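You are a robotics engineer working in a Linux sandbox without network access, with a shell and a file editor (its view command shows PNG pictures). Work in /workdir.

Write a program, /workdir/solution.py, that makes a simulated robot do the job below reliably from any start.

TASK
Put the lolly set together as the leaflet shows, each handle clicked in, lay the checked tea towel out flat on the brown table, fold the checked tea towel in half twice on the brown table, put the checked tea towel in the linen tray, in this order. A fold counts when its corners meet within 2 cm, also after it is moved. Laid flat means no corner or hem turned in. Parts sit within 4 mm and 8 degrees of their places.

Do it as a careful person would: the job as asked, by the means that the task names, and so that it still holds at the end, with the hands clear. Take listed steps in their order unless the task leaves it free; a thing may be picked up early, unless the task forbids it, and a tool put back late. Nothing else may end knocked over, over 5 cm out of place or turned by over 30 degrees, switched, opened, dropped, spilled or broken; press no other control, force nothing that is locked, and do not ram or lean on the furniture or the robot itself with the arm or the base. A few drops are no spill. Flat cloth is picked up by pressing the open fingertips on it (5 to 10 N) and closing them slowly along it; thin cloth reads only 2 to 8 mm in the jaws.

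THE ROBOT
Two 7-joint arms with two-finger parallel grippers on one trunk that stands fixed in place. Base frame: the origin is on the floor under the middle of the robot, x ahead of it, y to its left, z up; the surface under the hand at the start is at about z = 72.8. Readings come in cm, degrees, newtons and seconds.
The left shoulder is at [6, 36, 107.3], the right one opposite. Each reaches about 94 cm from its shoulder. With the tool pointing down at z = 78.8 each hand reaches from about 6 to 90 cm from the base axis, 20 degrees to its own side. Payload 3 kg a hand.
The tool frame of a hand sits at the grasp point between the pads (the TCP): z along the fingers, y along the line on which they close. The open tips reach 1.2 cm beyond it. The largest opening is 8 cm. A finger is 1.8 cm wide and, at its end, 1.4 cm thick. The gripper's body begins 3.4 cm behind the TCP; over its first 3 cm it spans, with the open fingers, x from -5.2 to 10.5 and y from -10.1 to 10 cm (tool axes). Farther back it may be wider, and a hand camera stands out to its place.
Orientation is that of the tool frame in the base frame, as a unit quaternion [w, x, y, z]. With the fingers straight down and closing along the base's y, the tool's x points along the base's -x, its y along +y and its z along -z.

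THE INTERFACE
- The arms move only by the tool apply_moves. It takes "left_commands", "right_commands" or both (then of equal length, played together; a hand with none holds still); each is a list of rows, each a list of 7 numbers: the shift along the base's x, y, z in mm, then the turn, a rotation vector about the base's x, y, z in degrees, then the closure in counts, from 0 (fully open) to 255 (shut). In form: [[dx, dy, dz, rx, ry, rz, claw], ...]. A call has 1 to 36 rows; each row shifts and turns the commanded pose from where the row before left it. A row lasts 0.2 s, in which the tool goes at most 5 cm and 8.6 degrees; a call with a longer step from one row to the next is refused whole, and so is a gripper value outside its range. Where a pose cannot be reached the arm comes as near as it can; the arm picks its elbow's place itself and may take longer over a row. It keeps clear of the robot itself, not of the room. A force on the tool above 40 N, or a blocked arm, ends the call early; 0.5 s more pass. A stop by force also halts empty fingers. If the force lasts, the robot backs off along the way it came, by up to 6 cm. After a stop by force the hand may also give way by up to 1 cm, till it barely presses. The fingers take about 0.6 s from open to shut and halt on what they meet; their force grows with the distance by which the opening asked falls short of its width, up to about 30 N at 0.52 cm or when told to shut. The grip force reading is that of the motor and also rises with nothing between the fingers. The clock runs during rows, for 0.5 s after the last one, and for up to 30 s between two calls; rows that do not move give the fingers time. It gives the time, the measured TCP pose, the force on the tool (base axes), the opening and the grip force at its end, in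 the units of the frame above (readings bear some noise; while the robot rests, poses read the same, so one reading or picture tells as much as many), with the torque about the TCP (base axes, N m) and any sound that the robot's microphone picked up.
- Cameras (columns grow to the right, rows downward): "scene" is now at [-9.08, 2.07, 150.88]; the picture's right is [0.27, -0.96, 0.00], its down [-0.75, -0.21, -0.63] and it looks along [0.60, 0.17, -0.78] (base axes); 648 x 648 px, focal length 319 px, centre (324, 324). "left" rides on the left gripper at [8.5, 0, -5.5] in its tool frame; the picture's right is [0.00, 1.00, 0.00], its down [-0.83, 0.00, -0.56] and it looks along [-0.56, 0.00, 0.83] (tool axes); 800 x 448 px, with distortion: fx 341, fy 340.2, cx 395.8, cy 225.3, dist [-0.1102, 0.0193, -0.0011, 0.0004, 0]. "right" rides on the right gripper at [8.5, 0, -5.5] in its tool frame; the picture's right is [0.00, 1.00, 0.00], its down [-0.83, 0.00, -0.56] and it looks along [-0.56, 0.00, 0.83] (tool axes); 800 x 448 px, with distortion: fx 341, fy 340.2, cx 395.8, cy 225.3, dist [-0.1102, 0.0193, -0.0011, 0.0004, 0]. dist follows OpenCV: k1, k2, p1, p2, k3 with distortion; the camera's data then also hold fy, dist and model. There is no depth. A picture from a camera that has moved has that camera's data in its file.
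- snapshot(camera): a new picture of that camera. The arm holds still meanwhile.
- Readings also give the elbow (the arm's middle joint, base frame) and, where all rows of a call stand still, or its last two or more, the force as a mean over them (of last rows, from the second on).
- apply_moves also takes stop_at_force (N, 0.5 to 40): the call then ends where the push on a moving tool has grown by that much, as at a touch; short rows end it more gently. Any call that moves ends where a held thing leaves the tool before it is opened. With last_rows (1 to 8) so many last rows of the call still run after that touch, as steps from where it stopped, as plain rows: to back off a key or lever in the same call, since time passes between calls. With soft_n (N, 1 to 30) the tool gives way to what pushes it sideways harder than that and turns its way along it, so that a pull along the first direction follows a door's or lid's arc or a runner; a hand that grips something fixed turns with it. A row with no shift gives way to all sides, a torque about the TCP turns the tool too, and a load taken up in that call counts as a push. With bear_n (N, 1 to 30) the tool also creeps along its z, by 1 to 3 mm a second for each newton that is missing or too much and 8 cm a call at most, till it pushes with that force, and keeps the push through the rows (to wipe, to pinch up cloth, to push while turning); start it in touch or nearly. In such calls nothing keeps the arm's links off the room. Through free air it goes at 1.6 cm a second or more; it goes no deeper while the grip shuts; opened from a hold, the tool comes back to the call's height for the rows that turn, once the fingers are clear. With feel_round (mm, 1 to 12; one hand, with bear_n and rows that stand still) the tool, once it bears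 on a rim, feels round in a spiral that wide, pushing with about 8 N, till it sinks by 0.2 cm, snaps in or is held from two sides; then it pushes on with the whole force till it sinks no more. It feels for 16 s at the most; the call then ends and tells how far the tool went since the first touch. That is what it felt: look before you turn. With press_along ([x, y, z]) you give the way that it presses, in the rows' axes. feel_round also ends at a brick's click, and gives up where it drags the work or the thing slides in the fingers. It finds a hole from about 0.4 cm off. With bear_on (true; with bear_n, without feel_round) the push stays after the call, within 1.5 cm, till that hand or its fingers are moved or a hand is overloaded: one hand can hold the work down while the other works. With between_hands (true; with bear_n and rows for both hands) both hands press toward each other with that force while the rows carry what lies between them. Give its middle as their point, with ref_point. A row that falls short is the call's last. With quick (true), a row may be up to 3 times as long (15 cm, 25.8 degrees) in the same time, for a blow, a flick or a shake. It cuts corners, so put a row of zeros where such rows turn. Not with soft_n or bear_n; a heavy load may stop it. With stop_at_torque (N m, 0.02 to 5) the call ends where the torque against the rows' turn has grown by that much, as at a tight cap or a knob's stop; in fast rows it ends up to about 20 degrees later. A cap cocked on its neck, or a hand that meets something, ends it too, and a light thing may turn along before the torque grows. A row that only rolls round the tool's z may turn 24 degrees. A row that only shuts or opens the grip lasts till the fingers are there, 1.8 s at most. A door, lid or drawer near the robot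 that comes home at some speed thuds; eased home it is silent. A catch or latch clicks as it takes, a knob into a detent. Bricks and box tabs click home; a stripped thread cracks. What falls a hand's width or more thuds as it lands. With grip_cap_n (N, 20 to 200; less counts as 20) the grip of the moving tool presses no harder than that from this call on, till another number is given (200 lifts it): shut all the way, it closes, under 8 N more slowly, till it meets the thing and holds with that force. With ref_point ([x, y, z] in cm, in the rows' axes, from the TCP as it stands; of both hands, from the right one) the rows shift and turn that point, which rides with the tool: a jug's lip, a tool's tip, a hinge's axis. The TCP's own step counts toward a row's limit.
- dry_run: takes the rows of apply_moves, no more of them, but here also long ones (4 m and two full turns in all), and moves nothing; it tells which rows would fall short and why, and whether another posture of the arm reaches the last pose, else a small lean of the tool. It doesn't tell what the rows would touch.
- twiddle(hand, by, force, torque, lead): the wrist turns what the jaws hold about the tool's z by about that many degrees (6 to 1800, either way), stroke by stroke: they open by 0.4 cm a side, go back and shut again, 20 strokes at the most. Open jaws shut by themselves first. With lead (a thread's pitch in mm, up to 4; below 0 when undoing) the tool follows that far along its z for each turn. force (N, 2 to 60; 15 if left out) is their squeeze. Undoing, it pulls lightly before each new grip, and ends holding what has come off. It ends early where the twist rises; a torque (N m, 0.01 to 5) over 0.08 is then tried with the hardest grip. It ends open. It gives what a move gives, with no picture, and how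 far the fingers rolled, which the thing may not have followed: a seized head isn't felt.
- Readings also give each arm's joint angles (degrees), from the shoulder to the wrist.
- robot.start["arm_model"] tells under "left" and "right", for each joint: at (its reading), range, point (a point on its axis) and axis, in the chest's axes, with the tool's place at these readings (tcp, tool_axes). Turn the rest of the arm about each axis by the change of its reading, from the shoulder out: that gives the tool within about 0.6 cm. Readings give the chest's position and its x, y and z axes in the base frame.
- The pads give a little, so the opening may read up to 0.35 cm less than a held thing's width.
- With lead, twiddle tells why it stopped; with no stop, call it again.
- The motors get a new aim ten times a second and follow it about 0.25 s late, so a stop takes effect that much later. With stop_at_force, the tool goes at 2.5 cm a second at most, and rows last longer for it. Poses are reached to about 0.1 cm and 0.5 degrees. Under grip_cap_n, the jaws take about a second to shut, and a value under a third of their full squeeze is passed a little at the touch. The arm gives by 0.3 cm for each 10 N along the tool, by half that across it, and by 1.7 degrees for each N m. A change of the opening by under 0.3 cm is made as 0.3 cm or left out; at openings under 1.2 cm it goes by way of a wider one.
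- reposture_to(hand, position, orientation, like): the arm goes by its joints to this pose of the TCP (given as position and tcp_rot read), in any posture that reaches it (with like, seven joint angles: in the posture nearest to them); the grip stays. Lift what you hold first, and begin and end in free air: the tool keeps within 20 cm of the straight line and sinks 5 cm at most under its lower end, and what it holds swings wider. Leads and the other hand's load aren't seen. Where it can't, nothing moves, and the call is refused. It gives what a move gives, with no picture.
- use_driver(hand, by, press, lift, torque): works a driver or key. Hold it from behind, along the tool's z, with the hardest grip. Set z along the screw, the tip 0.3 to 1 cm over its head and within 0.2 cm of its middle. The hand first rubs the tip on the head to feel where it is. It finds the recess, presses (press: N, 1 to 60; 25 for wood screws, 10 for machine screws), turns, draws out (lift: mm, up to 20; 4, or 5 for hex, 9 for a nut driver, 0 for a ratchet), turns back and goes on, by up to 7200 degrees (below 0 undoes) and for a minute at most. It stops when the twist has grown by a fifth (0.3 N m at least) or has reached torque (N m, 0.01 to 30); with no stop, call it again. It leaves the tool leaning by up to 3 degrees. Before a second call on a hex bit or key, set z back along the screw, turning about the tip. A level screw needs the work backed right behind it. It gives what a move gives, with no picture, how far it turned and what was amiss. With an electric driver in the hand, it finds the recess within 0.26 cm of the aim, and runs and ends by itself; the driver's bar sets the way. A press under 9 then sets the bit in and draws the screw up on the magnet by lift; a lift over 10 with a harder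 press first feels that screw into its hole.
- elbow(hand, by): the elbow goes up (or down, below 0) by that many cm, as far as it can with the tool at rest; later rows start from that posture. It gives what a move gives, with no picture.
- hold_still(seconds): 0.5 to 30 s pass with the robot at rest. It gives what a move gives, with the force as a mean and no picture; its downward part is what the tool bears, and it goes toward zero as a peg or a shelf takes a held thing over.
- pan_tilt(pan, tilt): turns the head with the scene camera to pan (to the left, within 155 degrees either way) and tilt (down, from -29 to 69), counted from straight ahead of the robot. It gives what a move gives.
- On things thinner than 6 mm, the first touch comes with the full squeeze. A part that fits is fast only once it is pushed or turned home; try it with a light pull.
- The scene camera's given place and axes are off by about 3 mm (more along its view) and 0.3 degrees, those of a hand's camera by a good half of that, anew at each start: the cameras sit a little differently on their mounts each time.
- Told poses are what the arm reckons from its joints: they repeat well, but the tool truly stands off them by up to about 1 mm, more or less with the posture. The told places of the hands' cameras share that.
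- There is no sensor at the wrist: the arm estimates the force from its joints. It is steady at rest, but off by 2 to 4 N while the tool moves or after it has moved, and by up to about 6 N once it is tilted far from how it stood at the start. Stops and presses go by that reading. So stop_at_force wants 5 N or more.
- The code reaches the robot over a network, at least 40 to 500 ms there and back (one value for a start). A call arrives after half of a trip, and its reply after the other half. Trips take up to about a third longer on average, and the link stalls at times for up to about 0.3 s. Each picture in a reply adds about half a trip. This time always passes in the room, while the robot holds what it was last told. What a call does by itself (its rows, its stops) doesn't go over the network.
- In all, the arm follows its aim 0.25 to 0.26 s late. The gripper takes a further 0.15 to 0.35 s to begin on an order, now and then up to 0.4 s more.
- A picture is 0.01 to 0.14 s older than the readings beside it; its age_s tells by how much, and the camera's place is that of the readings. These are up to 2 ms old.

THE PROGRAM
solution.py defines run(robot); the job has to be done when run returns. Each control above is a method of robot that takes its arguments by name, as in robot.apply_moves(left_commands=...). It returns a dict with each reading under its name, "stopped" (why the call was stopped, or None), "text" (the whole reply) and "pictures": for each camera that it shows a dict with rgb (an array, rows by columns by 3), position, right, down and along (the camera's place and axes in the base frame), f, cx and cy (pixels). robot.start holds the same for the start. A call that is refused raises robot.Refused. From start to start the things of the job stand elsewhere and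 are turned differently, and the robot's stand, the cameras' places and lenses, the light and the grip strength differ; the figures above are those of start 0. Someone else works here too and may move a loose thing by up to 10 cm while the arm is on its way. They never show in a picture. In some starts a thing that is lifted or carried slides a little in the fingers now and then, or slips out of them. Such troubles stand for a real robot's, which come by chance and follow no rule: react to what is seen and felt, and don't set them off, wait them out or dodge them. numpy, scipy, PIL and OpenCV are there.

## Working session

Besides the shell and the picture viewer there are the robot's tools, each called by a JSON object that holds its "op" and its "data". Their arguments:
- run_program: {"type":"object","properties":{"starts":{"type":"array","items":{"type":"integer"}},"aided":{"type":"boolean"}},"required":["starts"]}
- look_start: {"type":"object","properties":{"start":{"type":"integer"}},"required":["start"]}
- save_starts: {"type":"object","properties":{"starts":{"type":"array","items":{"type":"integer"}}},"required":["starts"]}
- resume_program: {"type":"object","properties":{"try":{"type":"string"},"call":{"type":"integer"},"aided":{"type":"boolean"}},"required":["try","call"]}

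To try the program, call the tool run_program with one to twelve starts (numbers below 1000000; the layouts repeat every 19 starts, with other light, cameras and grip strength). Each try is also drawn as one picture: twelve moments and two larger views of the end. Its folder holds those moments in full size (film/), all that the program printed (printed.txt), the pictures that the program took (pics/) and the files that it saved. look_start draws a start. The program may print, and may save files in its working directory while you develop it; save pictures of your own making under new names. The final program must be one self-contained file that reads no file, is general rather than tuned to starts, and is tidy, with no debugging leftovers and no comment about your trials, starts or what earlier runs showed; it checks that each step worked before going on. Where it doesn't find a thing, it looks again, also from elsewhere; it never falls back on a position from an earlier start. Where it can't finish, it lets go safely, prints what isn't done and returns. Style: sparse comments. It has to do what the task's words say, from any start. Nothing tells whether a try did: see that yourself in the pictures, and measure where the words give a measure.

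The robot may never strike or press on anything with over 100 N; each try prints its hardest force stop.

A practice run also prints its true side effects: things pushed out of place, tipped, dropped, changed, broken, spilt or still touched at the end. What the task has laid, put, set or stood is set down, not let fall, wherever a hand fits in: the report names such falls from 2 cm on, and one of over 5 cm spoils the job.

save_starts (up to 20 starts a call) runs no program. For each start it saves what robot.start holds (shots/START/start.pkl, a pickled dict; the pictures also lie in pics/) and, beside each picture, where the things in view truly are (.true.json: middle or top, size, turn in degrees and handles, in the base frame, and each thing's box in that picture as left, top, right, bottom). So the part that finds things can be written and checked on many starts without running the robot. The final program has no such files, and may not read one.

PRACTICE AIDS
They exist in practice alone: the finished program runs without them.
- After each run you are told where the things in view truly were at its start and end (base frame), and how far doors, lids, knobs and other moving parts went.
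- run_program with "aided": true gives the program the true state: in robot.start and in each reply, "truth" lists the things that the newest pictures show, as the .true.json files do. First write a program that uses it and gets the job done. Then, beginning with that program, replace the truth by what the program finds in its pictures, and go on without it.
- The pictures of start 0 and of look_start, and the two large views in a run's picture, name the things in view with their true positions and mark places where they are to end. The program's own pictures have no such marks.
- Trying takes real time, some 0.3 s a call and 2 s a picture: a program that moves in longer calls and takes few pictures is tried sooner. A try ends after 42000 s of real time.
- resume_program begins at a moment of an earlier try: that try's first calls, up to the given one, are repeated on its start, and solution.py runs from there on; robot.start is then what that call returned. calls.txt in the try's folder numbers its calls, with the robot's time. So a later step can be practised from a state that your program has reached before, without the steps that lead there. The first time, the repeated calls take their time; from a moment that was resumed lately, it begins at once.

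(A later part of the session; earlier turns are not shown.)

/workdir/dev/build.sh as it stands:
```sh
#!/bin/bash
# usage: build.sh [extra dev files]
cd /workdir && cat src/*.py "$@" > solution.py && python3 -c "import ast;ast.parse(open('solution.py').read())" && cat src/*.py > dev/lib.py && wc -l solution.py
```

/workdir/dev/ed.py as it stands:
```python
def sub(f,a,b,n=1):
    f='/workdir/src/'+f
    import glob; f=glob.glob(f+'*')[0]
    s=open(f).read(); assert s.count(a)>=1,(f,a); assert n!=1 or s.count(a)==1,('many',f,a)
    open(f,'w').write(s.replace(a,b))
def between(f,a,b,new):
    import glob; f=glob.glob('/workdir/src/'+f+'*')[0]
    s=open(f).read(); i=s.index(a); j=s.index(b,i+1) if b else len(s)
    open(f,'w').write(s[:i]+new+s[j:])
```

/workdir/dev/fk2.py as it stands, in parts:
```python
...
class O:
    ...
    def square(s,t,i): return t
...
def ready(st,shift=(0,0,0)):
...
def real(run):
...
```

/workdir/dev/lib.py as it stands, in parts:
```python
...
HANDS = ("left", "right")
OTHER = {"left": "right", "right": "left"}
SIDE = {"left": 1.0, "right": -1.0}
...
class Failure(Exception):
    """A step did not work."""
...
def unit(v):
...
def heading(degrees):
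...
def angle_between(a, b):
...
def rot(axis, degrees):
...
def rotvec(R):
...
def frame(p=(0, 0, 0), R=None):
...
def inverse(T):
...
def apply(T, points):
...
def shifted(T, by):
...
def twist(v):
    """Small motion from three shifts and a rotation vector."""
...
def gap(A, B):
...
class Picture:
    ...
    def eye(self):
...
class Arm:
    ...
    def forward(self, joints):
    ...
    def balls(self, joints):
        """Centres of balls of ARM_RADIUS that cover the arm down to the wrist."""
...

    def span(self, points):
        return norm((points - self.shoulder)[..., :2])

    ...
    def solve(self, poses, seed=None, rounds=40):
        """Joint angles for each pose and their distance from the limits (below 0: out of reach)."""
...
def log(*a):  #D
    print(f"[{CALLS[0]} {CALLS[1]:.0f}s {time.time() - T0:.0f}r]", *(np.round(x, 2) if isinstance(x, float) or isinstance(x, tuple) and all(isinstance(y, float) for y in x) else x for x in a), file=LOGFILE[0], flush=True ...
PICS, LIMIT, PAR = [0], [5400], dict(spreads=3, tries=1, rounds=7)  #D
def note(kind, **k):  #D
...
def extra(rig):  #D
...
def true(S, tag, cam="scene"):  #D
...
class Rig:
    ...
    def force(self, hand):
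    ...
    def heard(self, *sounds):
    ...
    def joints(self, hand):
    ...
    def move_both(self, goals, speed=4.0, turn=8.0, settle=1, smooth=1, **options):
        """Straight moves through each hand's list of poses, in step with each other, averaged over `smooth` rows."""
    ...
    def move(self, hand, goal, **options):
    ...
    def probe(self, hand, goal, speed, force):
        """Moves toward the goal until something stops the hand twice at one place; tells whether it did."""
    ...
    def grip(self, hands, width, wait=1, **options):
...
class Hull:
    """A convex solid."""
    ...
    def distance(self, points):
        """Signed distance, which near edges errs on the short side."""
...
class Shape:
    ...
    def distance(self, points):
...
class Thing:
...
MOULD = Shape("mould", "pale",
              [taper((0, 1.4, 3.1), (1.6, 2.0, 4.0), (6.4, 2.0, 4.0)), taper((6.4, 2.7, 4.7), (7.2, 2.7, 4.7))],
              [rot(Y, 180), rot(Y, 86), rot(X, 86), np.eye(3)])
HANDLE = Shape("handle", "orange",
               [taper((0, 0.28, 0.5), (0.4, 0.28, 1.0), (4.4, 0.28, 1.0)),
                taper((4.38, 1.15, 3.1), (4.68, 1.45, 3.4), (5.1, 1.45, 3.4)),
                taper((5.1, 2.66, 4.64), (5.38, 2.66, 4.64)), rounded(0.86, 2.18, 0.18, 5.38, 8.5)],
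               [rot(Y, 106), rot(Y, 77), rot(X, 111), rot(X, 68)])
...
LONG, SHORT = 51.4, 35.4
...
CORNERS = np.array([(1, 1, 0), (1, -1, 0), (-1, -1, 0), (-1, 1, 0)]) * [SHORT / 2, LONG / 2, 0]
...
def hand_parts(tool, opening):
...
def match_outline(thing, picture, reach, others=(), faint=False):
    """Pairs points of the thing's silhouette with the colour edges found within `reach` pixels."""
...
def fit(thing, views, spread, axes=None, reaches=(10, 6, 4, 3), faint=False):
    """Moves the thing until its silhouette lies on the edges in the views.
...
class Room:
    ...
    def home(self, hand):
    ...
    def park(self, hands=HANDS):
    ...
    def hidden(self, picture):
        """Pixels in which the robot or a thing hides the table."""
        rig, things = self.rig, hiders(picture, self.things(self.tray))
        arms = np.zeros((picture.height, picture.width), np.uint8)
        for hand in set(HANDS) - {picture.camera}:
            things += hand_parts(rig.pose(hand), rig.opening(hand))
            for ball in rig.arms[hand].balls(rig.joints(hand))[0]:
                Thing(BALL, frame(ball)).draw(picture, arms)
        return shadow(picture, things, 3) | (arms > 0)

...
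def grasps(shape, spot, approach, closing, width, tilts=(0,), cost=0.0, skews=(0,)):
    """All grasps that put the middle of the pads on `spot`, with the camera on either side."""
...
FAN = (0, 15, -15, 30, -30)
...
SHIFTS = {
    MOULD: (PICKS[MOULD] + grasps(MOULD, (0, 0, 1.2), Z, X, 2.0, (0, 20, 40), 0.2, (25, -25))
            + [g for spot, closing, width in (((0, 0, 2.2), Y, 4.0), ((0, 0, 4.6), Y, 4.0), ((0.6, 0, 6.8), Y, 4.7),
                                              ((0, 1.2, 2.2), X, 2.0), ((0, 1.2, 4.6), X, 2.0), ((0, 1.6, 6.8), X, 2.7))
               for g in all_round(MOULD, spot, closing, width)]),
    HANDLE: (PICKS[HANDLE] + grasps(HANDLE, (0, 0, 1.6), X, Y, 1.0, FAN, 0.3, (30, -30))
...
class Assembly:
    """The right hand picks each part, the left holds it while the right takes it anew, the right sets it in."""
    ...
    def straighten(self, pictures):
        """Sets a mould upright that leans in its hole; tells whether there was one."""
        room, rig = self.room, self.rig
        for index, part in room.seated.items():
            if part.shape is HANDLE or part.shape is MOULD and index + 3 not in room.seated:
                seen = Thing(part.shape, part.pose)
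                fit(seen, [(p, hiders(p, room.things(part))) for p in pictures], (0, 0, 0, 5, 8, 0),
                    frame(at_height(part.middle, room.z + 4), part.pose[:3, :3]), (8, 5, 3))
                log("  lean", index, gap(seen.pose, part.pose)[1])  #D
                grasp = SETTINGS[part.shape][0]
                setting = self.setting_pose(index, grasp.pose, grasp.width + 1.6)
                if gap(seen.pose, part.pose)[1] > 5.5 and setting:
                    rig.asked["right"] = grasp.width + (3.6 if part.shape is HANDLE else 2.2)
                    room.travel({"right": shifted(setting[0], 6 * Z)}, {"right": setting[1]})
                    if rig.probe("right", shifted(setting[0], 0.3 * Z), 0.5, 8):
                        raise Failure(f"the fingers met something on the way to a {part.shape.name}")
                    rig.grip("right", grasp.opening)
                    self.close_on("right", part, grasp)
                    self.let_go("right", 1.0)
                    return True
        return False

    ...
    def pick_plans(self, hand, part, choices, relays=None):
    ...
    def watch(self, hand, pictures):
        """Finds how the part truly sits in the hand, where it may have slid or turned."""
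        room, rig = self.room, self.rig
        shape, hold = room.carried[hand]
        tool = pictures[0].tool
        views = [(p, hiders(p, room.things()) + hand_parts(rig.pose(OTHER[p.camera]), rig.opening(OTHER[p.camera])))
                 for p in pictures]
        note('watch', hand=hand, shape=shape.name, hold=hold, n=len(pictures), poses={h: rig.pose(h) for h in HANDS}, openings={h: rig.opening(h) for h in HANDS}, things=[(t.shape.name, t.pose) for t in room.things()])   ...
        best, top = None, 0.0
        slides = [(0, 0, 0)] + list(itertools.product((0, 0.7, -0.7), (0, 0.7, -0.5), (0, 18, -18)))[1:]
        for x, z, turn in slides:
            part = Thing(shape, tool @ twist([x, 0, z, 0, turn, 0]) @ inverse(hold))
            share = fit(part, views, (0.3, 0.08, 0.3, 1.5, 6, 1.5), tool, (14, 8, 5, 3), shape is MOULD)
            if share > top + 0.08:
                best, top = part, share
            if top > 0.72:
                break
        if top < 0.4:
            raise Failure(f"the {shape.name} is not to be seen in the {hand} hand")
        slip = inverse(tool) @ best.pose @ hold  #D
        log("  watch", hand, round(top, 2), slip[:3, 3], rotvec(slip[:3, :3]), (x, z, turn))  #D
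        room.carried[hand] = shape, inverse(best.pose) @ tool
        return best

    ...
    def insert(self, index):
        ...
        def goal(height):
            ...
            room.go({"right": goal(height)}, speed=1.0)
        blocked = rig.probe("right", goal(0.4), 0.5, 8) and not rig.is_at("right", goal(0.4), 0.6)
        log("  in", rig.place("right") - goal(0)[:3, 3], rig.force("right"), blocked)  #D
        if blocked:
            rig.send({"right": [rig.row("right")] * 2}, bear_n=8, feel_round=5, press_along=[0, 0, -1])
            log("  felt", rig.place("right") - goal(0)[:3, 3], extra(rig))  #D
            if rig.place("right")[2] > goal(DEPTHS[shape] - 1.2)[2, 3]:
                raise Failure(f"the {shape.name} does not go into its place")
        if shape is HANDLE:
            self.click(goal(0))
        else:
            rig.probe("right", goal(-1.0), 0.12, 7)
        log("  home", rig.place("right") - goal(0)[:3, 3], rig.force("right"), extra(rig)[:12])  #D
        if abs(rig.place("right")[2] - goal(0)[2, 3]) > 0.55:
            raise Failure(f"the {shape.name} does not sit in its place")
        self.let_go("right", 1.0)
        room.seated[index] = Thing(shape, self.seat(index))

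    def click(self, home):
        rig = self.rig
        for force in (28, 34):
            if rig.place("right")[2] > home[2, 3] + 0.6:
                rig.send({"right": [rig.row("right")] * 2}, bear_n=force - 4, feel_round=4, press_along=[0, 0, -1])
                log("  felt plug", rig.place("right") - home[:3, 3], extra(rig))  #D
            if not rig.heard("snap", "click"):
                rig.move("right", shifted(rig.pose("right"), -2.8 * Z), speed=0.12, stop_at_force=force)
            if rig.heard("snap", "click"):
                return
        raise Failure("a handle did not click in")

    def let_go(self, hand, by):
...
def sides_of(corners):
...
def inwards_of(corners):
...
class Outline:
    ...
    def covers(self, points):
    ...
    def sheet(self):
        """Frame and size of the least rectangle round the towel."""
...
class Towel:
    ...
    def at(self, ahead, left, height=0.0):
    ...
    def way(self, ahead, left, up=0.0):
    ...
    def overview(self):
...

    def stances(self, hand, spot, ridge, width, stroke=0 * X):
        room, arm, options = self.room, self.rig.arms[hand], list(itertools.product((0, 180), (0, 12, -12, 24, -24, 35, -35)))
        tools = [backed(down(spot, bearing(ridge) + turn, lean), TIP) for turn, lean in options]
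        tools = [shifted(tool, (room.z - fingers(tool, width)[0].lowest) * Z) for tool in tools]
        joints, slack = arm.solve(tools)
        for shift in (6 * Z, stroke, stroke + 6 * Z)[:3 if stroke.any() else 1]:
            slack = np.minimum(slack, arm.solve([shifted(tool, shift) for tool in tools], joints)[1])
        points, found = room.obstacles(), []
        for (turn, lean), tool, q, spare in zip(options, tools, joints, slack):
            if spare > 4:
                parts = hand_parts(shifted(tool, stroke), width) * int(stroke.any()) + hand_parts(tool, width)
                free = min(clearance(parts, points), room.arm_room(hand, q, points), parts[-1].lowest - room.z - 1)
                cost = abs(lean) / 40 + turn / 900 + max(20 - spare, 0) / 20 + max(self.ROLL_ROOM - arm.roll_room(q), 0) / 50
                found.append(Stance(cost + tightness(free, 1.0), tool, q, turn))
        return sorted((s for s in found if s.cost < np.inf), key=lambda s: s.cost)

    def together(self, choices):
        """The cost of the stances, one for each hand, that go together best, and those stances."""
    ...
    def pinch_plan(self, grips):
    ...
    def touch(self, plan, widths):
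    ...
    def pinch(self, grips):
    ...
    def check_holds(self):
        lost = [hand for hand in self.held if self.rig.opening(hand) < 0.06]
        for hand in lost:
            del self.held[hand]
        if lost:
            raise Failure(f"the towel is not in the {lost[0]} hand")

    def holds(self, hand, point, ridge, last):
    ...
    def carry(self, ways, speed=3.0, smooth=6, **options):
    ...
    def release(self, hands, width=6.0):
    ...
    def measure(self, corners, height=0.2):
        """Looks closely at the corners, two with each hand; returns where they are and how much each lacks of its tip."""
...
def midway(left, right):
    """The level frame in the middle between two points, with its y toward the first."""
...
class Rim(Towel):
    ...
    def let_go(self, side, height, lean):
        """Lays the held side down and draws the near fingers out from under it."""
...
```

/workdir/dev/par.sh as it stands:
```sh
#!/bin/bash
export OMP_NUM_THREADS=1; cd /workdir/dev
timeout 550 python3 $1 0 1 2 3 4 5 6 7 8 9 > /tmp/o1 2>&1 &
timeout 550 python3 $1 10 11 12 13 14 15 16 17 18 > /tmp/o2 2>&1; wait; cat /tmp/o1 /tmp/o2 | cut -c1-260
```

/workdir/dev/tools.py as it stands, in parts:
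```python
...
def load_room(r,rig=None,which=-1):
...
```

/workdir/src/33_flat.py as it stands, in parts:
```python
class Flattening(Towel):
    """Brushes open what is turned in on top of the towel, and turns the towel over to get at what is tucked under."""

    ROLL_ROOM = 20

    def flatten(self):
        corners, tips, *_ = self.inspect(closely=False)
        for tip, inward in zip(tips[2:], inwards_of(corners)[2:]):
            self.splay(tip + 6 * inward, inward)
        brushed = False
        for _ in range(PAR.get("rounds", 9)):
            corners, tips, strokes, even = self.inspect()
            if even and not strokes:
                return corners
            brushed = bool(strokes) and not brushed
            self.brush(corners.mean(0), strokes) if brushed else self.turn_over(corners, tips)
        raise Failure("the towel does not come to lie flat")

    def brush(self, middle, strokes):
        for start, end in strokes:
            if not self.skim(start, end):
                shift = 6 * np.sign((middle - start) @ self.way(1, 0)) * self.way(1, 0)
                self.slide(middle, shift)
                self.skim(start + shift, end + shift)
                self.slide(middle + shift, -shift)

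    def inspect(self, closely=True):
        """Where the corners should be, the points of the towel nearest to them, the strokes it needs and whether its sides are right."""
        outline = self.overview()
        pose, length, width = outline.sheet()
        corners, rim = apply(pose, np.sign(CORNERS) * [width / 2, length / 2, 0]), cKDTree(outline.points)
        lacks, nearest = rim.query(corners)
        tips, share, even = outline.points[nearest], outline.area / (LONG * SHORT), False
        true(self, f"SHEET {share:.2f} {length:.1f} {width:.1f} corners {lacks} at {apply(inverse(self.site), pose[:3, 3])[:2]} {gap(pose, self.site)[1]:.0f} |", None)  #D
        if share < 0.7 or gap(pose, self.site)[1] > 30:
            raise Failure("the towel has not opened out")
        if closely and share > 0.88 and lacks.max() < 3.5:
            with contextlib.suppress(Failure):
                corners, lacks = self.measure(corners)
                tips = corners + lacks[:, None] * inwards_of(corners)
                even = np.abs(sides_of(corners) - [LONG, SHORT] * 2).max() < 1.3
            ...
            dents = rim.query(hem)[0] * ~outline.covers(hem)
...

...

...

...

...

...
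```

```bash
cd /workdir/dev; cp ../src/33_flat.py ../old/33_flat_098.py; cat > e.py <<'E'
from ed import *
between('22','        best, top = None, 0.0\n        slides','        if top < 0.4:','''        fits = []
        for x, z, turn in itertools.product((0, 0.7, -0.7), (0, 0.7, -0.5), (0, 18, -18)):
            part = Thing(shape, tool @ twist([x, 0, z, 0, turn, 0]) @ inverse(hold))
            share = fit(part, views, (0.3, 0.08, 0.3, 1.5, 6, 1.5), tool, (14, 8, 5, 3), shape is MOULD)
            length = sum(match_outline(part, picture, 3, others)[3] for picture, others in views)
            fits.append(((share - 0.15) * length * (1 - np.dot(gap(part.pose @ hold, tool), (1 / 8, 1 / 80))), share, part))
            if fits[0][1] > 0.72:
                break
        _, top, best = max(fits, key=lambda f: f[0])
''')
sub('22',", rotvec(slip[:3, :3]), (x, z, turn))  #D",", rotvec(slip[:3, :3]))  #D")
between('22','        if shape is HANDLE:\n            self.click','        self.let_go("right", 1.0)\n        room.seated[index]','''        if shape is HANDLE:
            self.click(goal(0))
        elif not rig.probe("right", goal(-1.0), 0.12, 7) or abs(rig.place("right")[2] - goal(0)[2, 3]) > 0.55:
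            raise Failure(f"the {shape.name} does not sit in its place")
        log("  home", rig.place("right") - goal(0)[:3, 3], rig.force("right"), extra(rig)[:12])  #D
''')
sub('22','            if rig.place("right")[2] > home[2, 3] + 0.6:','            if rig.place("right")[2] > home[2, 3] + 0.6 and not rig.heard("snap", "click"):')
sub('20',"((0, 1.2, 2.2), X, 2.0), ((0, 1.2, 4.6), X, 2.0), ((0, 1.6, 6.8), X, 2.7))","((0, 1.2, 2.2), X, 2.0), ((0, 1.2, 4.6), X, 2.0), ((0, 1.6, 6.8), X, 2.7))")
sub('20',"0.2, (25, -25))\n            + [g for spot","0.2, (25, -25))\n            + grasps(MOULD, (0, 0, 3.6), X, Z, 7.2, FAN, 0.9)\n            + [g for spot")
sub('00','''    def span(self, points):''','''    def housings(self, joints):
        """Centres of further balls, for what sticks out sideways at the shoulder and the elbow."""
        _, _, (points,), (axes,) = self.forward(joints)
        return [points[k] + side * reach * axes[k] for k, reach in ((1, 7.5), (3, 5.5)) for side in (1, -1)]

    def span(self, points):''')
sub('18',"for ball in rig.arms[hand].balls(rig.joints(hand))[0]:","for ball in [*rig.arms[hand].balls(rig.joints(hand))[0], *rig.arms[hand].housings(rig.joints(hand))]:")
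sub('32',"def stances(self, hand, spot, ridge, width, stroke=0 * X):","def stances(self, hand, spot, ridge, width, *motions):")
between('32',"        for shift in (6 * Z, stroke,","        points, found =",'''        for motion in (*motions, *(frame(6 * Z) @ motion for motion in (np.eye(4), *motions[-1:]))):
            slack = np.minimum(slack, arm.solve(motion @ tools, joints)[1])
''')
sub('32',"parts = hand_parts(shifted(tool, stroke), width) * int(stroke.any()) + hand_parts(tool, width)","parts = [part for motion in (np.eye(4), *motions) for part in hand_parts(motion @ tool, width)]")
sub('32','''        if lost:
            raise''','''        if lost:
            self.rig.grip(lost, 3.0)
            raise''')
open('/workdir/src/33_flat.py','w').write('''class Flattening(Towel):
    """Lets big folds fall open over the rim, wipes small ones open, and turns the towel over to get at those underneath."""

    ROLL_ROOM = 20

    def flatten(self):
        self.inspect(closely=False)
        for cure in (self.iron, self.brush, self.iron, self.brush, self.turn_over, self.iron, self.brush, self.iron):
            if cure != self.brush or self.strokes:
                cure()
                if self.inspect(closely=cure != self.turn_over):
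                    return self.corners
        if self.lacks.max() > 1.6 or self.share < 0.93:
            raise Failure("the towel does not come to lie flat")
        return self.corners

    def inspect(self, closely):
        """Notes where the corners should be, where the towel's tips are and which strokes it needs; tells whether it lies flat."""
        outline = self.overview()
        pose, length, width = outline.sheet()
        corners, rim = apply(pose, np.sign(CORNERS) * [width / 2, length / 2, 0]), cKDTree(outline.points)
        inwards = inwards_of(corners)
        ends = outline.points[np.argmin(outline.points @ inwards.T, axis=0)]
        self.corners = np.array([outline.square(*corner) for corner in zip(ends, inwards)])
        self.lacks, self.share = ((ends - self.corners) * inwards).sum(1), outline.area / (LONG * SHORT)
        true(self, f"SHEET {self.share:.2f} {length:.1f} {width:.1f} lacks {self.lacks} sides {sides_of(self.corners)} at {apply(inverse(self.site), pose[:3, 3])[:2]} {gap(pose, self.site)[1]:.0f} |", None)  #D
        if self.share < 0.6 or gap(pose, self.site)[1] > 30:
            raise Failure("the towel has not opened out")
        even = False
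        if closely and self.share > 0.88:
            with contextlib.suppress(Failure):
                self.corners, self.lacks = self.measure(self.corners)
                even = np.abs(sides_of(self.corners) - [LONG, SHORT] * 2).max() < 1.3
        self.strokes = [(corner + (2 * lack + 4) * inward, corner - 1.5 * inward)
                        for corner, inward, lack in zip(self.corners, inwards, self.lacks) if lack > 0.7]
        for first, last in zip(ends, np.roll(ends, -1, 0)):
            hem, inward = np.linspace(first, last, 20)[2:-2], unit(np.cross(last - first, Z))
            dents = rim.query(hem)[0] * ~outline.covers(hem)
            if dents.max() > 1.8:
                log("   hem", apply(inverse(self.site), hem[dents.argmax()]), dents.max())  #D
                self.strokes.append((hem[dents.argmax()] + (2 * dents.max() + 4) * inward, hem[dents.argmax()] - 2 * inward))
        return even and not self.strokes

    def presses(self, hand, spot, *motions):
        """Stances for pressing the shut fingers on a spot."""
        found = [stance for turn in (0, 45, 90, 135) for stance in self.stances(hand, spot, heading(turn), 0.0, *motions)[:3]]
        return sorted(found, key=lambda stance: stance.cost)

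    def iron(self):
        """Slides the towel under the fingertips until most of it hangs over the rim, and draws it back onto the site."""
        rig, far, half = self.rig, midway(*self.corners[:2]), sides_of(self.corners)[0] / 2
        brink, options = frame(self.site[:3, 3], self.room.rim[:3, :3]) @ frame((self.edge + 6) * X), []
        for back, inside in itertools.product((3.5, 7, 11), (4, 9)):
            starts = {h: far @ frame((-back, SIDE[h] * (half - inside), self.room.z - far[2, 3])) for h in HANDS}
            motions = {h: [place @ frame(SIDE[h] * (min(half + 1, LONG / 2) - inside) * Y) @ inverse(starts[h])
                           for place in (brink, self.site @ frame((self.near + SHORT - back) * X))] for h in HANDS}
            cost, plan = self.together({h: self.presses(h, starts[h][:3, 3], *motions[h]) for h in HANDS})
            options.append((cost + (back + inside) / 4, plan, motions))
            if cost < 1.2:
                break
        _, plan, motions = min(options, key=lambda option: option[0])
        log("IRON", np.array([o[0] for o in options]), plan and [round(angle_between(s.tool[:3, 2], -Z)) for s in plan.values()])  #D
        self.touch(plan, [0.0, 0.0])
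        self.pin(HANDS)
        tools = {hand: rig.pose(hand) for hand in HANDS}
        for leg, settle in enumerate((8, 2)):
            log("   pinned", rig.force("left"), rig.force("right"), rig.state["stopped"])  #D
            rig.move_both({h: motions[h][leg] @ tools[h] for h in HANDS}, speed=1.2, smooth=3, settle=settle)
            leg or true(self, "HUNG")  #D
        self.lift_off()

    def pin(self, hands):
        self.rig.move_both({hand: shifted(self.rig.pose(hand), -0.25 * Z) for hand in hands}, settle=2)

    def lift_off(self):
        self.rig.move_both({hand: shifted(self.rig.pose(hand), 5 * Z) for hand in HANDS}, speed=1.5)

    def brush(self):
        """Pins the towel with one hand and runs the other's fingertips lightly along each stroke."""
        rig, cloth = self.rig, Hull([*(self.corners - 9 * Z), *(self.corners + 9 * Z)])
        for start, end in self.strokes:
            options, wipes = [], {hand: self.presses(hand, start, frame(end - start)) for hand in HANDS}
            for turn, length in itertools.product((0, 20, -20, 40, -40), (22, 28)):
                spot = start + length * rot(Z, turn) @ unit(start - end)
                for hand in HANDS if cloth.distance(spot) < -2 and min([o[0] for o in options], default=9) > 1 + abs(turn) / 20 else ():
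                    cost, plan = self.together({hand: wipes[hand], OTHER[hand]: self.presses(OTHER[hand], spot)})
                    options.append((cost + abs(turn) / 20, plan, hand))
            _, plan, hand = min(options, key=lambda option: option[0], default=[None] * 3)
            log("WIPE", hand, apply(inverse(self.site), end)[:2], np.array([o[0] for o in options]), plan and [round(angle_between(s.tool[:3, 2], -Z)) for s in plan.values()])  #D
            with contextlib.suppress(Failure):
                self.touch(plan, [0.0, 0.0])
                self.pin([OTHER[hand]])
                tool = shifted(rig.pose(hand), 0.08 * Z)
                rig.move(hand, [tool, tool, shifted(tool, end - start)], speed=0.7)
                log("   wiped", round(tool[2, 3] - plan[hand].tool[2, 3], 2), rig.force(OTHER[hand]))  #D
                self.lift_off()

    def turn_over(self):
        """Lifts the towel by two ridges along its far hem and lays it down again from behind."""
        far, half = midway(*self.corners[:2]), sides_of(self.corners)[0] / 2 - 3
        log("FLIP")  #D
        self.pinch({h: (apply(far, [-7, SIDE[h] * half, 0]), -SIDE[h] * far[:3, 1], 5.5) for h in HANDS})
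        for stops in ((-2, 12), (-12, 33), (18, 35), (22, 31)), ((14, 25), (self.near + 10, 5), (self.near + 5, 0.6)):
            self.carry({h: [(self.at(ahead, SIDE[h] * (half - 0.2), height), self.way(0, -SIDE[h])) for ahead, height in stops]
                        for h in HANDS}, speed=2.5, smooth=3, settle=7)
        self.release(HANDS, 3.0)


''')
E
python3 e.py && ./build.sh; cat > m25.py <<'E'
from fk2 import *
out=[]
def lg(*a):
    t=' '.join(map(str,a))
    if a[0]=='WIPE': out.append(f'{a[1] and a[1][0]}{min(a[3],default=np.inf):.1f}{a[4]}')
    elif a[0]=='IRON': out.append(f'I{a[1].argmin()}:{a[1].min():.1f}{a[2]}')
    elif 'escape' in t or 'wiped' in t: out.append(t.strip()[:1])
lib.log=lg
for st in map(int,sys.argv[1:]):
    room=ready(st,eval(os.environ.get('SH','(0,0,0)'))); S=Flattening(room); out.clear(); t0=time.time()
    c=S.corners=apply(S.site,CORNERS+(S.near+SHORT/2)*X+.2*Z); inw=inwards_of(c)
    try:
        S.iron(); room.park()
        S.strokes=[(c[k]+7*inw[k],c[k]-1.5*inw[k]) for k in range(4)]; S.brush()
        room.park(); S.turn_over(); room.park()
    except Failure as e: out.append(str(e))
    print(st,round(time.time()-t0),round(gap(S.site,room.rim)[1]),*out,flush=True)
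E
./par.sh m25.py
cat > m27.py <<'E'
from fk2 import *
d=load_room('098_start0').d; room=real('098_start0'); A=Assembly(room)
m=[t for t in room.loose if t.shape is MOULD][0]
print([(round(p[0],2),p[1],p[3].width) for h in HANDS for p in A.pick_plans(h,m,SHIFTS[MOULD])])
E
python3 m27.py
```

```text
2758 solution.py
0 12 0 I0:2.6[12, 12] l0.3[0, 12] w linfNone r0.0[0, 0] w r0.9[12, 12] w the hands cannot get at the towel
1 10 3 I0:1.9[0, 0] l0.7[12, 12] w r0.2[0, 0] w r0.2[0, 0] w l0.0[0, 0] w
2 11 0 I0:1.9[0, 0] l0.3[0, 12] w r0.3[12, 0] w r0.5[12, 0] w l0.6[12, 0] w
3 10 3 I0:2.3[12, 0] l0.3[0, 12] w r0.3[0, 12] w r0.0[0, 0] w l0.9[12, 0] w
4 10 6 I0:2.1[0, 0] l0.3[0, 12] w r0.7[12, 0] w r0.7[12, 0] w l0.3[0, 0] w
5 10 3 I0:2.3[0, 12] l0.3[0, 12] w r0.0[0, 0] w r1.0[35, 0] w l0.4[0, 0] w
6 13 3 I0:2.6[12, 0] l0.3[0, 12] w r0.6[12, 0] w r0.0[0, 0] w r0.8[24, 0] w
7 10 0 I0:2.2[12, 0] l0.8[12, 0] w r0.3[0, 12] w r0.9[24, 12] w l0.0[0, 0] w
8 11 0 I0:2.0[0, 0] l0.4[0, 12] w r0.9[12, 0] w r0.8[12, 0] w l0.6[0, 0] w
9 11 0 I0:2.9[0, 12] l0.2[0, 0] w r0.4[12, 0] w r1.2[35, 0] w l1.0[35, 0] w
10 15 0 I0:3.2[12, 24] l0.6[0, 24] w r1.5[35, 0] w r0.0[0, 0] w l2.2[24, 12] w
11 14 0 I2:3.4[12, 0] l0.3[0, 12] w linfNone r0.1[0, 0] w r0.9[12, 0] w the hands cannot get at the towel
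12 10 3 I0:2.3[12, 0] l1.8[24, 0] w r0.3[0, 12] w r0.8[12, 12] w l0.0[0, 0] w
13 10 0 I0:1.9[0, 0] l0.3[0, 12] w r0.9[12, 12] w r0.0[0, 0] w l0.6[12, 0] w
14 13 0 I0:2.5[12, 0] linfNone r0.3[0, 12] w l0.9[24, 0] w l0.0[0, 0] w
15 10 6 I0:1.9[0, 0] l0.8[12, 12] w r0.8[12, 12] w r0.3[0, 0] w l0.0[0, 0] w
16 10 6 I0:1.9[0, 0] l0.6[12, 0] w r0.6[12, 0] w r0.2[0, 0] w l0.0[0, 0] w
17 10 0 I0:2.2[12, 0] l0.3[0, 12] w r0.6[12, 12] w r0.0[0, 0] w l1.1[24, 12] w
18 10 3 I0:2.3[0, 12] l1.7[12, 0] w r0.4[0, 12] w r0.9[24, 12] w l0.0[0, 0] w
[(np.float64(1.47), 'left', 7.2), (np.float64(2.77), 'left', 7.2), (1.13, 'right', 7.2), (1.05, 'right', 7.2)]
```

```bash
cd /workdir/dev; cat > e.py <<'E'
from ed import *
between('33','        far, half = midway(*self.corners[:2]), sides_of(self.corners)[0] / 2 - 3','        for stops in','''        far, halves = midway(*self.corners[:2]), sides_of(self.corners)[0] / 2 - [3, 5, 7]
        grips = {half: {h: (apply(far, [-7, SIDE[h] * half, 0]), -SIDE[h] * far[:3, 1], 5.5) for h in HANDS} for half in halves}
        half = min(halves, key=lambda half: self.pinch_plan(grips[half])[0] - half / 2)
        log("FLIP", half)  #D
        self.pinch(grips[half])
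''')
sub('01','[5400], dict(spreads=3, tries=1, rounds=7)','[3300], dict(spreads=2, tries=1)')
E
python3 e.py && ./build.sh; python3 m25.py 0 11
```

```text
2760 solution.py
0 12 0 I0:2.6[12, 12] l0.3[0, 12] w linfNone r0.0[0, 0] w r0.9[12, 12] w the hands cannot get at the towel
11 14 0 I2:3.4[12, 0] l0.3[0, 12] w linfNone r0.1[0, 0] w r0.9[12, 0] w the hands cannot get at the towel
```

{"op": "run_program", "data": {"starts": [3,5,12,13,14,15,0,9,10,11,16,6], "aided": true}}

```text
start 3: the program ran to its end; ended at 1181 s after 486 calls; force stops 4, the hardest at 72 N; side effects: none; picture: runs/099_start3/film.png
truly, at the start (base frame, cm): lolly stand middle [63.0, -27.6, 74.4], turned -85.0 degrees; filling funnel middle [51.0, -14.8, 75.0], turned -75.0 degrees; lolly mould middle [49.4, -27.3, 75.9], turned -84.0 degrees; lolly mould middle [51.5, -33.3, 75.9], turned -75.0 degrees; lolly mould middle [51.5, -40.9, 75.9], turned -77.0 degrees; lolly handle middle [61.5, -1.7, 73.9], turned 158.0 degrees; lolly handle middle [60.4, -46.4, 73.9], turned 132.0 degrees; lolly handle middle [71.0, -12.3, 73.9], turned -178.0 degrees; checked tea towel middle [54.2, 15.1, 74.5], its own corners [[47.0, 10.7, 73.2], [54.8, 3.4, 72.3], [64.9, 24.6, 72.3], [46.8, 21.0, 74.9]], 21% lying open; brown table top [71.8, 11.7, 72.3], turned -79.0 degrees; tray top [53.4, 56.0, 72.9], turned -96.0 degrees; drying block middle [75.9, -26.7, 73.8], turned -79.0 degrees
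truly, at the end (base frame, cm): lolly stand middle [63.0, -35.7, 74.4], turned -84.0 degrees; filling funnel middle [66.6, -35.3, 76.6], turned 61.0 degrees; lolly mould middle [60.8, -30.3, 76.7], turned 96.0 degrees; lolly mould middle [61.3, -35.8, 76.7], turned -84.0 degrees; lolly mould middle [61.8, -41.4, 76.7], turned -84.0 degrees; lolly handle middle [60.8, -30.3, 79.6], turned 96.0 degrees; lolly handle middle [61.8, -41.4, 79.6], turned 96.0 degrees; lolly handle middle [61.3, -35.8, 79.6], turned 96.0 degrees; checked tea towel middle [38.4, 6.2, 64.6], its own corners [[43.0, 32.9, 72.4], [32.4, 30.7, 49.2], [41.7, -18.9, 49.3], [53.3, -16.5, 72.8]], 37% lying open; brown table top [71.8, 11.7, 72.3], turned -79.0 degrees; tray top [53.4, 56.0, 72.9], turned -96.0 degrees
Not done: the towel does not come to lie flat

start 5: the program ran to its end; ended at 1087 s after 501 calls; force stops 3, the hardest at 59 N; side effects: none; picture: runs/099_start5/film.png
truly, at the start (base frame, cm): lolly stand middle [60.4, -19.5, 74.7], turned 81.0 degrees; filling funnel middle [35.9, -26.0, 75.3], turned -92.0 degrees; lolly mould middle [47.7, -21.2, 76.2], turned -92.0 degrees; lolly mould middle [43.5, -29.9, 76.2], turned -131.0 degrees; lolly mould middle [38.1, -48.9, 76.2], turned -92.0 degrees; lolly handle middle [42.8, -33.3, 74.2], turned -168.0 degrees; lolly handle middle [67.0, -39.0, 74.2], turned 25.0 degrees; lolly handle middle [59.2, -55.9, 74.2], turned 117.0 degrees; checked tea towel middle [52.1, 3.1, 74.8], its own corners [[42.5, 1.3, 72.7], [48.6, -10.2, 73.3], [64.3, 8.8, 72.7], [51.7, 16.6, 72.9]], 25% lying open; brown table top [66.9, -2.7, 72.6], turned -101.0 degrees; tray top [69.3, 44.1, 73.2], turned -117.0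 degrees; drying block middle [56.3, -39.9, 74.1], turned -101.0 degrees; linen tray middle [69.3, 44.1, 74.4], turned -117.0 degrees; lolly set leaflet middle [83.8, -39.8, 85.9], turned -99.0 degrees
truly, at the end (base frame, cm): lolly stand middle [38.5, -43.4, 74.7], turned 81.0 degrees; filling funnel middle [34.8, -42.8, 76.9], turned -141.0 degrees; lolly mould middle [39.3, -49.1, 77.0], turned 81.0 degrees; lolly mould middle [40.1, -43.6, 77.0], turned 81.0 degrees; lolly mould middle [41.0, -38.1, 77.0], turned 81.0 degrees; lolly handle middle [40.1, -43.6, 80.0], turned 81.0 degrees; lolly handle middle [41.0, -38.1, 80.0], turned 81.0 degrees; lolly handle middle [39.3, -49.1, 80.0], turned 81.0 degrees; checked tea towel middle [34.0, 5.9, 65.0], its own corners [[44.9, 27.1, 72.7], [37.1, 30.7, 50.4], [27.8, -18.6, 49.8], [38.0, -18.7, 72.7]], 36% lying open; brown table top [66.9, -2.7, 72.6], turned -101.0 degrees; tray top [69.3, 44.1, 73.2], turned -117.0 degrees
Lolly set: a handle has to be put down where there is more room; looking again.
Lolly set: a handle has to be put down where there is more room; looking again.
Not done: the towel does not come to lie flat

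start 12: the program ran to its end; ended at 1355 s after 534 calls; force stops 0; side effects: none; picture: runs/099_start12/film.png
truly, at the start (base frame, cm): lolly stand middle [54.6, -48.9, 75.2], turned -92.0 degrees; filling funnel middle [46.9, -25.6, 75.8], turned -81.0 degrees; lolly mould middle [54.1, -29.7, 76.7], turned -94.0 degrees; lolly mould middle [42.5, -43.4, 76.7], turned -106.0 degrees; lolly mould middle [40.8, -54.7, 76.7], turned -67.0 degrees; lolly handle middle [49.8, -66.2, 74.7], turned 57.0 degrees; lolly handle middle [68.7, -27.7, 74.7], turned 33.0 degrees; lolly handle middle [71.2, -66.3, 74.7], turned -37.0 degrees; checked tea towel middle [65.9, -8.3, 75.2], its own corners [[58.9, -14.6, 73.2], [69.7, -19.7, 76.4], [72.1, 2.3, 73.2], [63.0, -4.1, 77.9]], 24% lying open; brown table top [78.6, -14.6, 73.1], turned -102.0 degrees; tray top [74.7, 31.3, 73.7], turned -121.0 degrees; drying block middle [67.5, -51.6, 74.6], turned -102.0 degrees; lolly set leaflet middle [93.2, -49.8, 86.3], turned -103.0 degrees
truly, at the end (base frame, cm): lolly stand middle [52.7, -57.1, 75.2], turned -92.0 degrees; filling funnel middle [56.4, -57.2, 77.4], turned 24.0 degrees; lolly mould middle [51.3, -51.5, 77.5], turned 88.0 degrees; lolly mould middle [50.9, -62.7, 77.5], turned -92.0 degrees; lolly mould middle [51.1, -57.1, 77.5], turned -92.0 degrees; lolly handle middle [51.1, -57.1, 80.4], turned -92.0 degrees; lolly handle middle [51.3, -51.5, 80.4], turned -92.0 degrees; lolly handle middle [50.9, -62.7, 80.4], turned -92.0 degrees; checked tea towel middle [56.7, 47.0, 73.4], its own corners [[51.2, 40.5, 64.8], [58.2, 51.6, 73.2], [56.7, 46.1, 64.3], [51.7, 41.9, 64.4]], 17% lying open; brown table top [78.6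, -14.6, 73.1], turned -102.0 degrees; tray top [74.8, 31.0, 73.7], turned -121.0 degrees
Lolly set: a handle has to be put down where there is more room; looking again.
Not done: the towel is not neatly folded in the tray

start 13: the program ran to its end; ended at 1270 s after 542 calls; force stops 0; side effects: none; picture: runs/099_start13/film.png
truly, at the start (base frame, cm): lolly stand middle [63.2, -24.7, 75.1], turned -84.0 degrees; filling funnel middle [46.2, -9.8, 75.7], turned -95.0 degrees; lolly mould middle [55.9, -9.8, 76.6], turned -90.0 degrees; lolly mould middle [51.9, -18.6, 76.6], turned -96.0 degrees; lolly mould middle [50.9, -37.4, 76.6], turned -78.0 degrees; lolly handle middle [54.1, 0.1, 74.6], turned 65.0 degrees; lolly handle middle [62.6, -42.0, 74.6], turned 114.0 degrees; lolly handle middle [68.7, -7.9, 74.6], turned 146.0 degrees; checked tea towel middle [65.1, 17.1, 75.1], its own corners [[56.9, 12.7, 73.1], [64.3, 4.2, 74.3], [75.3, 28.1, 73.1], [60.7, 28.8, 73.2]], 25% lying open; brown table top [74.2, 15.3, 73.0], turned -84.0 degrees; tray top [60.6, 60.0, 73.6], turned -95.0 degrees; drying block middle [75.0, -23.3, 74.5], turned -84.0 degrees; lolly set leaflet middle [95.6, -16.6, 86.2], turned -72.0 degrees
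truly, at the end (base frame, cm): lolly stand middle [62.9, -34.7, 75.1], turned -83.0 degrees; filling funnel middle [66.6, -34.2, 77.3], turned 165.0 degrees; lolly mould middle [60.6, -29.3, 77.4], turned 97.0 degrees; lolly mould middle [61.2, -34.9, 77.4], turned -83.0 degrees; lolly mould middle [62.0, -40.4, 77.4], turned -83.0 degrees; lolly handle middle [60.6, -29.3, 80.3], turned 97.0 degrees; lolly handle middle [62.0, -40.4, 80.3], turned -83.0 degrees; lolly handle middle [61.2, -34.9, 80.3], turned 96.0 degrees; checked tea towel middle [62.0, 61.4, 74.5], its own corners [[47.9, 54.3, 73.9], [48.0, 54.4, 73.7], [66.8, 62.7, 73.7], [49.3, 56.1, 74.3]], 25% lying open; brown table top [74.2, 15.3, 73.0], turned -84.0 degrees; tray top [61.1, 60.6, 73.6], turned -95.0 degrees
Not done: the towel is not neatly folded in the tray

start 14: the program ran to its end; ended at 1129 s after 517 calls; force stops 0; side effects: none; picture: runs/099_start14/film.png
truly, at the start (base frame, cm): lolly stand middle [58.5, -27.6, 74.7], turned -8.0 degrees; filling funnel middle [40.2, -34.3, 75.3], turned -103.0 degrees; lolly mould middle [39.8, -43.5, 76.2], turned -91.0 degrees; lolly mould middle [40.8, -50.5, 76.2], turned -103.0 degrees; lolly mould middle [39.1, -59.0, 76.2], turned -77.0 degrees; lolly handle middle [49.8, -37.2, 74.2], turned 17.0 degrees; lolly handle middle [48.4, -57.4, 74.2], turned 69.0 degrees; lolly handle middle [63.2, -71.5, 74.2], turned -68.0 degrees; checked tea towel middle [69.2, -8.4, 74.7], its own corners [[61.9, -11.6, 72.7], [72.9, -20.6, 73.9], [77.8, 1.1, 72.8], [65.4, -0.4, 77.3]], 22% lying open; brown table top [75.1, -16.3, 72.6], turned -101.0 degrees; tray top [73.9, 26.3, 73.2], turned -111.0 degrees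; drying block middle [64.2, -53.3, 74.1], turned -101.0 degrees
truly, at the end (base frame, cm): lolly stand middle [44.6, -55.3, 74.7], turned -7.0 degrees; filling funnel middle [45.1, -51.6, 76.9], turned -136.0 degrees; lolly mould middle [50.0, -57.5, 77.0], turned -7.0 degrees; lolly mould middle [44.5, -56.8, 77.0], turned 173.0 degrees; lolly mould middle [38.9, -56.1, 77.0], turned -7.0 degrees; lolly handle middle [50.0, -57.5, 79.9], turned -8.0 degrees; lolly handle middle [38.9, -56.1, 79.9], turned -8.0 degrees; lolly handle middle [44.5, -56.8, 79.9], turned -7.0 degrees; checked tea towel middle [53.4, -2.8, 73.6], its own corners [[62.5, 6.9, 75.9], [41.3, -4.2, 72.7], [40.2, -15.8, 72.7], [42.1, -16.5, 72.8]], 28% lying open; brown table top [75.1, -16.3, 72.6], turned -101.0 degrees; tray top [73.9, 26.3, 73.2], turned -111.0 degrees
Lolly set: a handle has to be put down where there is more room; looking again.
Lolly set: a handle has to be put down where there is more room; looking again.
Not done: the towel is not neatly folded in the tray

start 15: the program ran to its end; ended at 1230 s after 492 calls; force stops 1, the hardest at 40 N; side effects: none; picture: runs/099_start15/film.png
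truly, at the start (base frame, cm): lolly stand middle [54.6, -35.0, 74.9], turned -114.0 degrees; filling funnel middle [45.9, -16.1, 75.5], turned -112.0 degrees; lolly mould middle [44.5, -30.6, 76.4], turned -105.0 degrees; lolly mould middle [48.0, -49.8, 76.4], turned -118.0 degrees; lolly mould middle [39.8, -34.5, 76.4], turned -111.0 degrees; lolly handle middle [60.7, -20.6, 74.4], turned 177.0 degrees; lolly handle middle [74.2, -28.6, 74.4], turned 101.0 degrees; lolly handle middle [63.5, -58.3, 74.4], turned -44.0 degrees; checked tea towel middle [72.4, 1.5, 74.9], its own corners [[65.0, -5.5, 72.9], [76.4, -12.1, 76.0], [79.9, 12.8, 72.9], [65.2, 17.0, 72.9]], 29% lying open; brown table top [78.0, -6.4, 72.8], turned -103.0 degrees; tray top [72.7, 34.8, 73.4], turned -88.0 degrees; linen tray middle [72.7, 34.8, 74.5], turned -88.0 degrees; drying block middle [65.8, -43.1, 74.3], turned -103.0 degrees
truly, at the end (base frame, cm): lolly stand middle [48.5, -51.2, 74.9], turned -115.0 degrees; filling funnel middle [51.9, -52.8, 77.1], turned -36.0 degrees; lolly mould middle [47.1, -50.6, 77.2], turned 65.0 degrees; lolly mould middle [49.4, -45.4, 77.2], turned 66.0 degrees; lolly mould middle [44.8, -55.6, 77.2], turned 65.0 degrees; lolly handle middle [44.8, -55.6, 80.1], turned 65.0 degrees; lolly handle middle [47.1, -50.6, 80.1], turned 65.0 degrees; lolly handle middle [49.4, -45.4, 80.1], turned 66.0 degrees; checked tea towel middle [70.5, -10.3, 75.1], its own corners [[77.8, -20.6, 72.9], [68.9, -25.0, 72.9], [59.8, -8.8, 72.9], [69.2, 1.6, 73.5]], 17% lying open; brown table top [78.0, -6.4, 72.8], turned -103.0 degrees; tray top [72.7, 34.8, 73.4], turned -88.0 degrees
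Lolly set: a handle has to be put down where there is more room; looking again.
Not done: the towel is not neatly folded in the tray

start 0: the program ran to its end; ended at 752 s after 400 calls; force stops 0; side effects: none; picture: runs/099_start0/film.png
truly, at the start (base frame, cm): 
truly, at the end (base frame, cm): lolly stand middle [61.7, -26.5, 74.9], turned -73.0 degrees; filling funnel middle [65.2, -25.4, 77.1], turned 21.0 degrees; lolly mould middle [60.1, -26.9, 77.2], turned 107.0 degrees; lolly mould middle [61.8, -32.3, 77.2], turned 107.0 degrees; lolly mould middle [58.5, -21.6, 77.2], turned -73.0 degrees; lolly handle middle [61.8, -32.3, 80.1], turned 107.0 degrees; lolly handle middle [60.1, -26.9, 80.1], turned 107.0 degrees; lolly handle middle [58.5, -21.6, 80.1], turned 107.0 degrees; checked tea towel middle [58.4, 30.6, 74.7], its own corners [[52.8, 24.0, 72.9], [64.5, 16.7, 73.9], [67.5, 44.3, 72.9], [48.9, 38.5, 72.9]], 26% lying open; brown table top [66.5, 24.2, 72.8], turned -80.0 degrees; tray top [52.4, 65.5, 73.4], turned -72.0 degrees
Lolly set: the mould has slid too far in the right hand; looking again.
Lolly set: a move was stopped: stopped in row 4 (right hand): the held thing left the tool; the commanded pose is now the measured one; looking again.
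Lolly set: a move was stopped: stopped in row 5 (left hand): the held thing left the tool; the commanded pose is now the measured one; looking again.
Not done: the table's rim is not where it was seen

start 9: the program ran to its end; ended at 1199 s after 470 calls; force stops 2, the hardest at 47 N; side effects: none; picture: runs/099_start9/film.png
truly, at the start (base frame, cm): 
truly, at the end (base frame, cm): lolly stand middle [45.8, -50.2, 74.3], turned 75.0 degrees; filling funnel middle [42.2, -49.2, 76.5], turned 20.0 degrees; lolly mould middle [45.8, -56.1, 76.6], turned -105.0 degrees; lolly mould middle [48.9, -45.2, 76.6], turned 75.0 degrees; lolly mould middle [47.4, -50.7, 76.6], turned 75.0 degrees; lolly handle middle [45.8, -56.1, 79.5], turned -105.0 degrees; lolly handle middle [47.4, -50.7, 79.5], turned 75.0 degrees; lolly handle middle [48.9, -45.2, 79.5], turned 75.0 degrees; checked tea towel middle [50.0, -12.2, 74.5], its own corners [[56.6, 0.5, 72.3], [51.0, -3.6, 75.9], [54.9, -22.9, 72.7], [52.9, -20.0, 73.5]], 18% lying open; brown table top [62.2, -4.8, 72.2], turned -91.0 degrees; tray top [58.7, 39.1, 72.8], turned -96.0 degrees
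Lolly set: a handle has to be put down where there is more room; looking again.
Lolly set: a funnel is not where it was; looking again.
Lolly set: a funnel is not where it was; looking again.
Not done: the towel does not come to lie flat

start 10: the program ran to its end; ended at 1151 s after 480 calls; force stops 2, the hardest at 54 N; side effects: none; picture: runs/099_start10/film.png
truly, at the start (base frame, cm): 
truly, at the end (base frame, cm): lolly stand middle [78.5, -24.3, 75.0], turned 171.0 degrees; filling funnel middle [78.0, -28.0, 77.2], turned 33.0 degrees; lolly mould middle [78.8, -22.7, 77.3], turned -9.0 degrees; lolly mould middle [84.3, -23.5, 77.3], turned 171.0 degrees; lolly mould middle [73.2, -21.8, 77.3], turned 171.0 degrees; lolly handle middle [78.8, -22.7, 80.2], turned 171.0 degrees; lolly handle middle [84.3, -23.5, 80.2], turned -9.0 degrees; lolly handle middle [73.2, -21.8, 80.2], turned -9.0 degrees; checked tea towel middle [38.1, 27.0, 72.0], its own corners [[52.3, 4.3, 73.5], [38.4, 1.7, 63.9], [27.4, 49.7, 63.1], [39.0, 53.6, 73.0]], 39% lying open; brown table top [69.4, 30.0, 72.9], turned -75.0 degrees; tray top [51.7, 74.7, 73.5], turned -60.0 degrees
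Lolly set: a handle has to be put down where there is more room; looking again.
Not done: the towel does not come to lie flat

start 11: the program ran to its end; ended at 854 s after 398 calls; force stops 2, the hardest at 58 N; side effects: du towel on the floor; picture: runs/099_start11/film.png
truly, at the start (base frame, cm): 
truly, at the end (base frame, cm): lolly stand middle [65.1, -33.2, 75.9], turned -70.0 degrees; filling funnel middle [68.6, -32.0, 78.1], turned 40.0 degrees; lolly mould middle [61.7, -28.5, 78.2], turned 110.0 degrees; lolly mould middle [63.6, -33.8, 78.2], turned 110.0 degrees; lolly mould middle [65.5, -39.0, 78.2], turned -71.0 degrees; lolly handle middle [65.5, -39.0, 81.1], turned -71.0 degrees; lolly handle middle [63.6, -33.8, 81.1], turned -70.0 degrees; lolly handle middle [61.7, -28.5, 81.1], turned -70.0 degrees; checked tea towel middle [33.2, 10.1, 2.2], its own corners [[33.2, 28.4, 3.8], [39.5, 24.3, 2.5], [44.0, -12.7, 1.6], [42.6, -9.3, 1.1]], 28% lying open; brown table top [67.2, 19.1, 73.8], turned -76.0 degrees; tray top [52.0, 59.5, 74.4], turned -103.0 degrees
Not done: the towel does not come to lie flat

start 16: the program ran to its end; ended at 2029 s after 673 calls; force stops 0; side effects: lm funnel on the floor; picture: runs/099_start16/film.png
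truly, at the start (base frame, cm): 
truly, at the end (base frame, cm): lolly stand middle [55.0, -23.9, 74.2], turned 84.0 degrees; filling funnel middle [59.9, 16.4, 0.6], turned -77.0 degrees; lolly mould middle [56.0, -29.6, 76.5], turned 84.0 degrees; lolly mould middle [56.6, -24.1, 76.5], turned 84.0 degrees; lolly mould middle [57.1, -18.5, 76.5], turned -96.0 degrees; lolly handle middle [56.6, -24.1, 79.4], turned 84.0 degrees; lolly handle middle [57.1, -18.5, 79.4], turned 84.0 degrees; lolly handle middle [56.0, -29.6, 79.4], turned 83.0 degrees; checked tea towel middle [65.0, 13.2, 74.5], its own corners [[56.2, 10.0, 72.2], [63.5, 0.7, 73.6], [77.2, 22.3, 72.2], [60.5, 14.7, 74.6]], 22% lying open; brown table top [78.6, 1.7, 72.1], turned -105.0 degrees; tray top [77.8, 41.6, 72.7], turned -94.0 degrees
Lolly set: a move was stopped: stopped in row 25 (right hand): the held thing left the tool; the commanded pose is now the measured one; looking again.
Lolly set: a mould has to be put down where there is more room; looking again.
Lolly set: a handle has to be put down where there is more room; looking again.
Lolly set: a funnel is not where it was; looking again.
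Lolly set: a funnel is not where it was; looking again.
Lolly set: a funnel is not where it was; looking again.
Lolly set: a funnel is not where it was; looking again.
Lolly set: a funnel is not where it was; looking again.
Lolly set: a funnel is not where it was; looking again.
Lolly set: a funnel is not where it was; looking again.
Lolly set: a funnel is not where it was; looking again.
Lolly set: a funnel is not where it was; looking again.
Lolly set: a funnel is not where it was; looking again.
Lolly set: a funnel has to be put down where there is more room; looking again.
Lolly set: a funnel is not where it was; looking again.
Lolly set: a funnel is not where it was; looking again.
Lolly set: a funnel is not where it was; looking again.
Lolly set: a funnel is not where it was; looking again.
Lolly set: a funnel is not where it was; looking again.
Lolly set: a funnel is not where it was; looking again.
Lolly set: a funnel is not where it was; looking again.
Lolly set: a funnel is not where it was; looking again.
Lolly set: a funnel is not where it was; looking again.
Lolly set: a funnel has to be put down where there is more room; looking again.
Not done: the lolly set is not complete

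start 6: the program ran to its end; ended at 950 s after 447 calls; force stops 2, the hardest at 72 N; side effects: du towel on the floor; picture: runs/099_start6/film.png
truly, at the start (base frame, cm): 
truly, at the end (base frame, cm): lolly stand middle [59.2, -23.3, 75.6], turned -62.0 degrees; filling funnel middle [62.4, -21.5, 77.8], turned 62.0 degrees; lolly mould middle [57.8, -24.0, 77.9], turned 118.0 degrees; lolly mould middle [60.4, -29.0, 77.9], turned 118.0 degrees; lolly mould middle [55.1, -19.0, 77.9], turned -62.0 degrees; lolly handle middle [55.1, -19.0, 80.8], turned 118.0 degrees; lolly handle middle [57.8, -24.0, 80.8], turned -62.0 degrees; lolly handle middle [60.4, -29.0, 80.8], turned -62.0 degrees; checked tea towel middle [38.7, -24.6, 1.7], its own corners [[31.6, -34.7, 2.1], [28.8, -1.4, 0.6], [45.5, -13.7, 0.6], [46.4, -45.7, 2.8]], 36% lying open; brown table top [65.4, 26.1, 73.5], turned -77.0 degrees; tray top [44.7, 67.6, 74.1], turned -54.0 degrees
Lolly set: there is no clear way for the arms; looking again.
Lolly set: a handle has to be put down where there is more room; looking again.
Not done: the towel does not come to lie flat
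```

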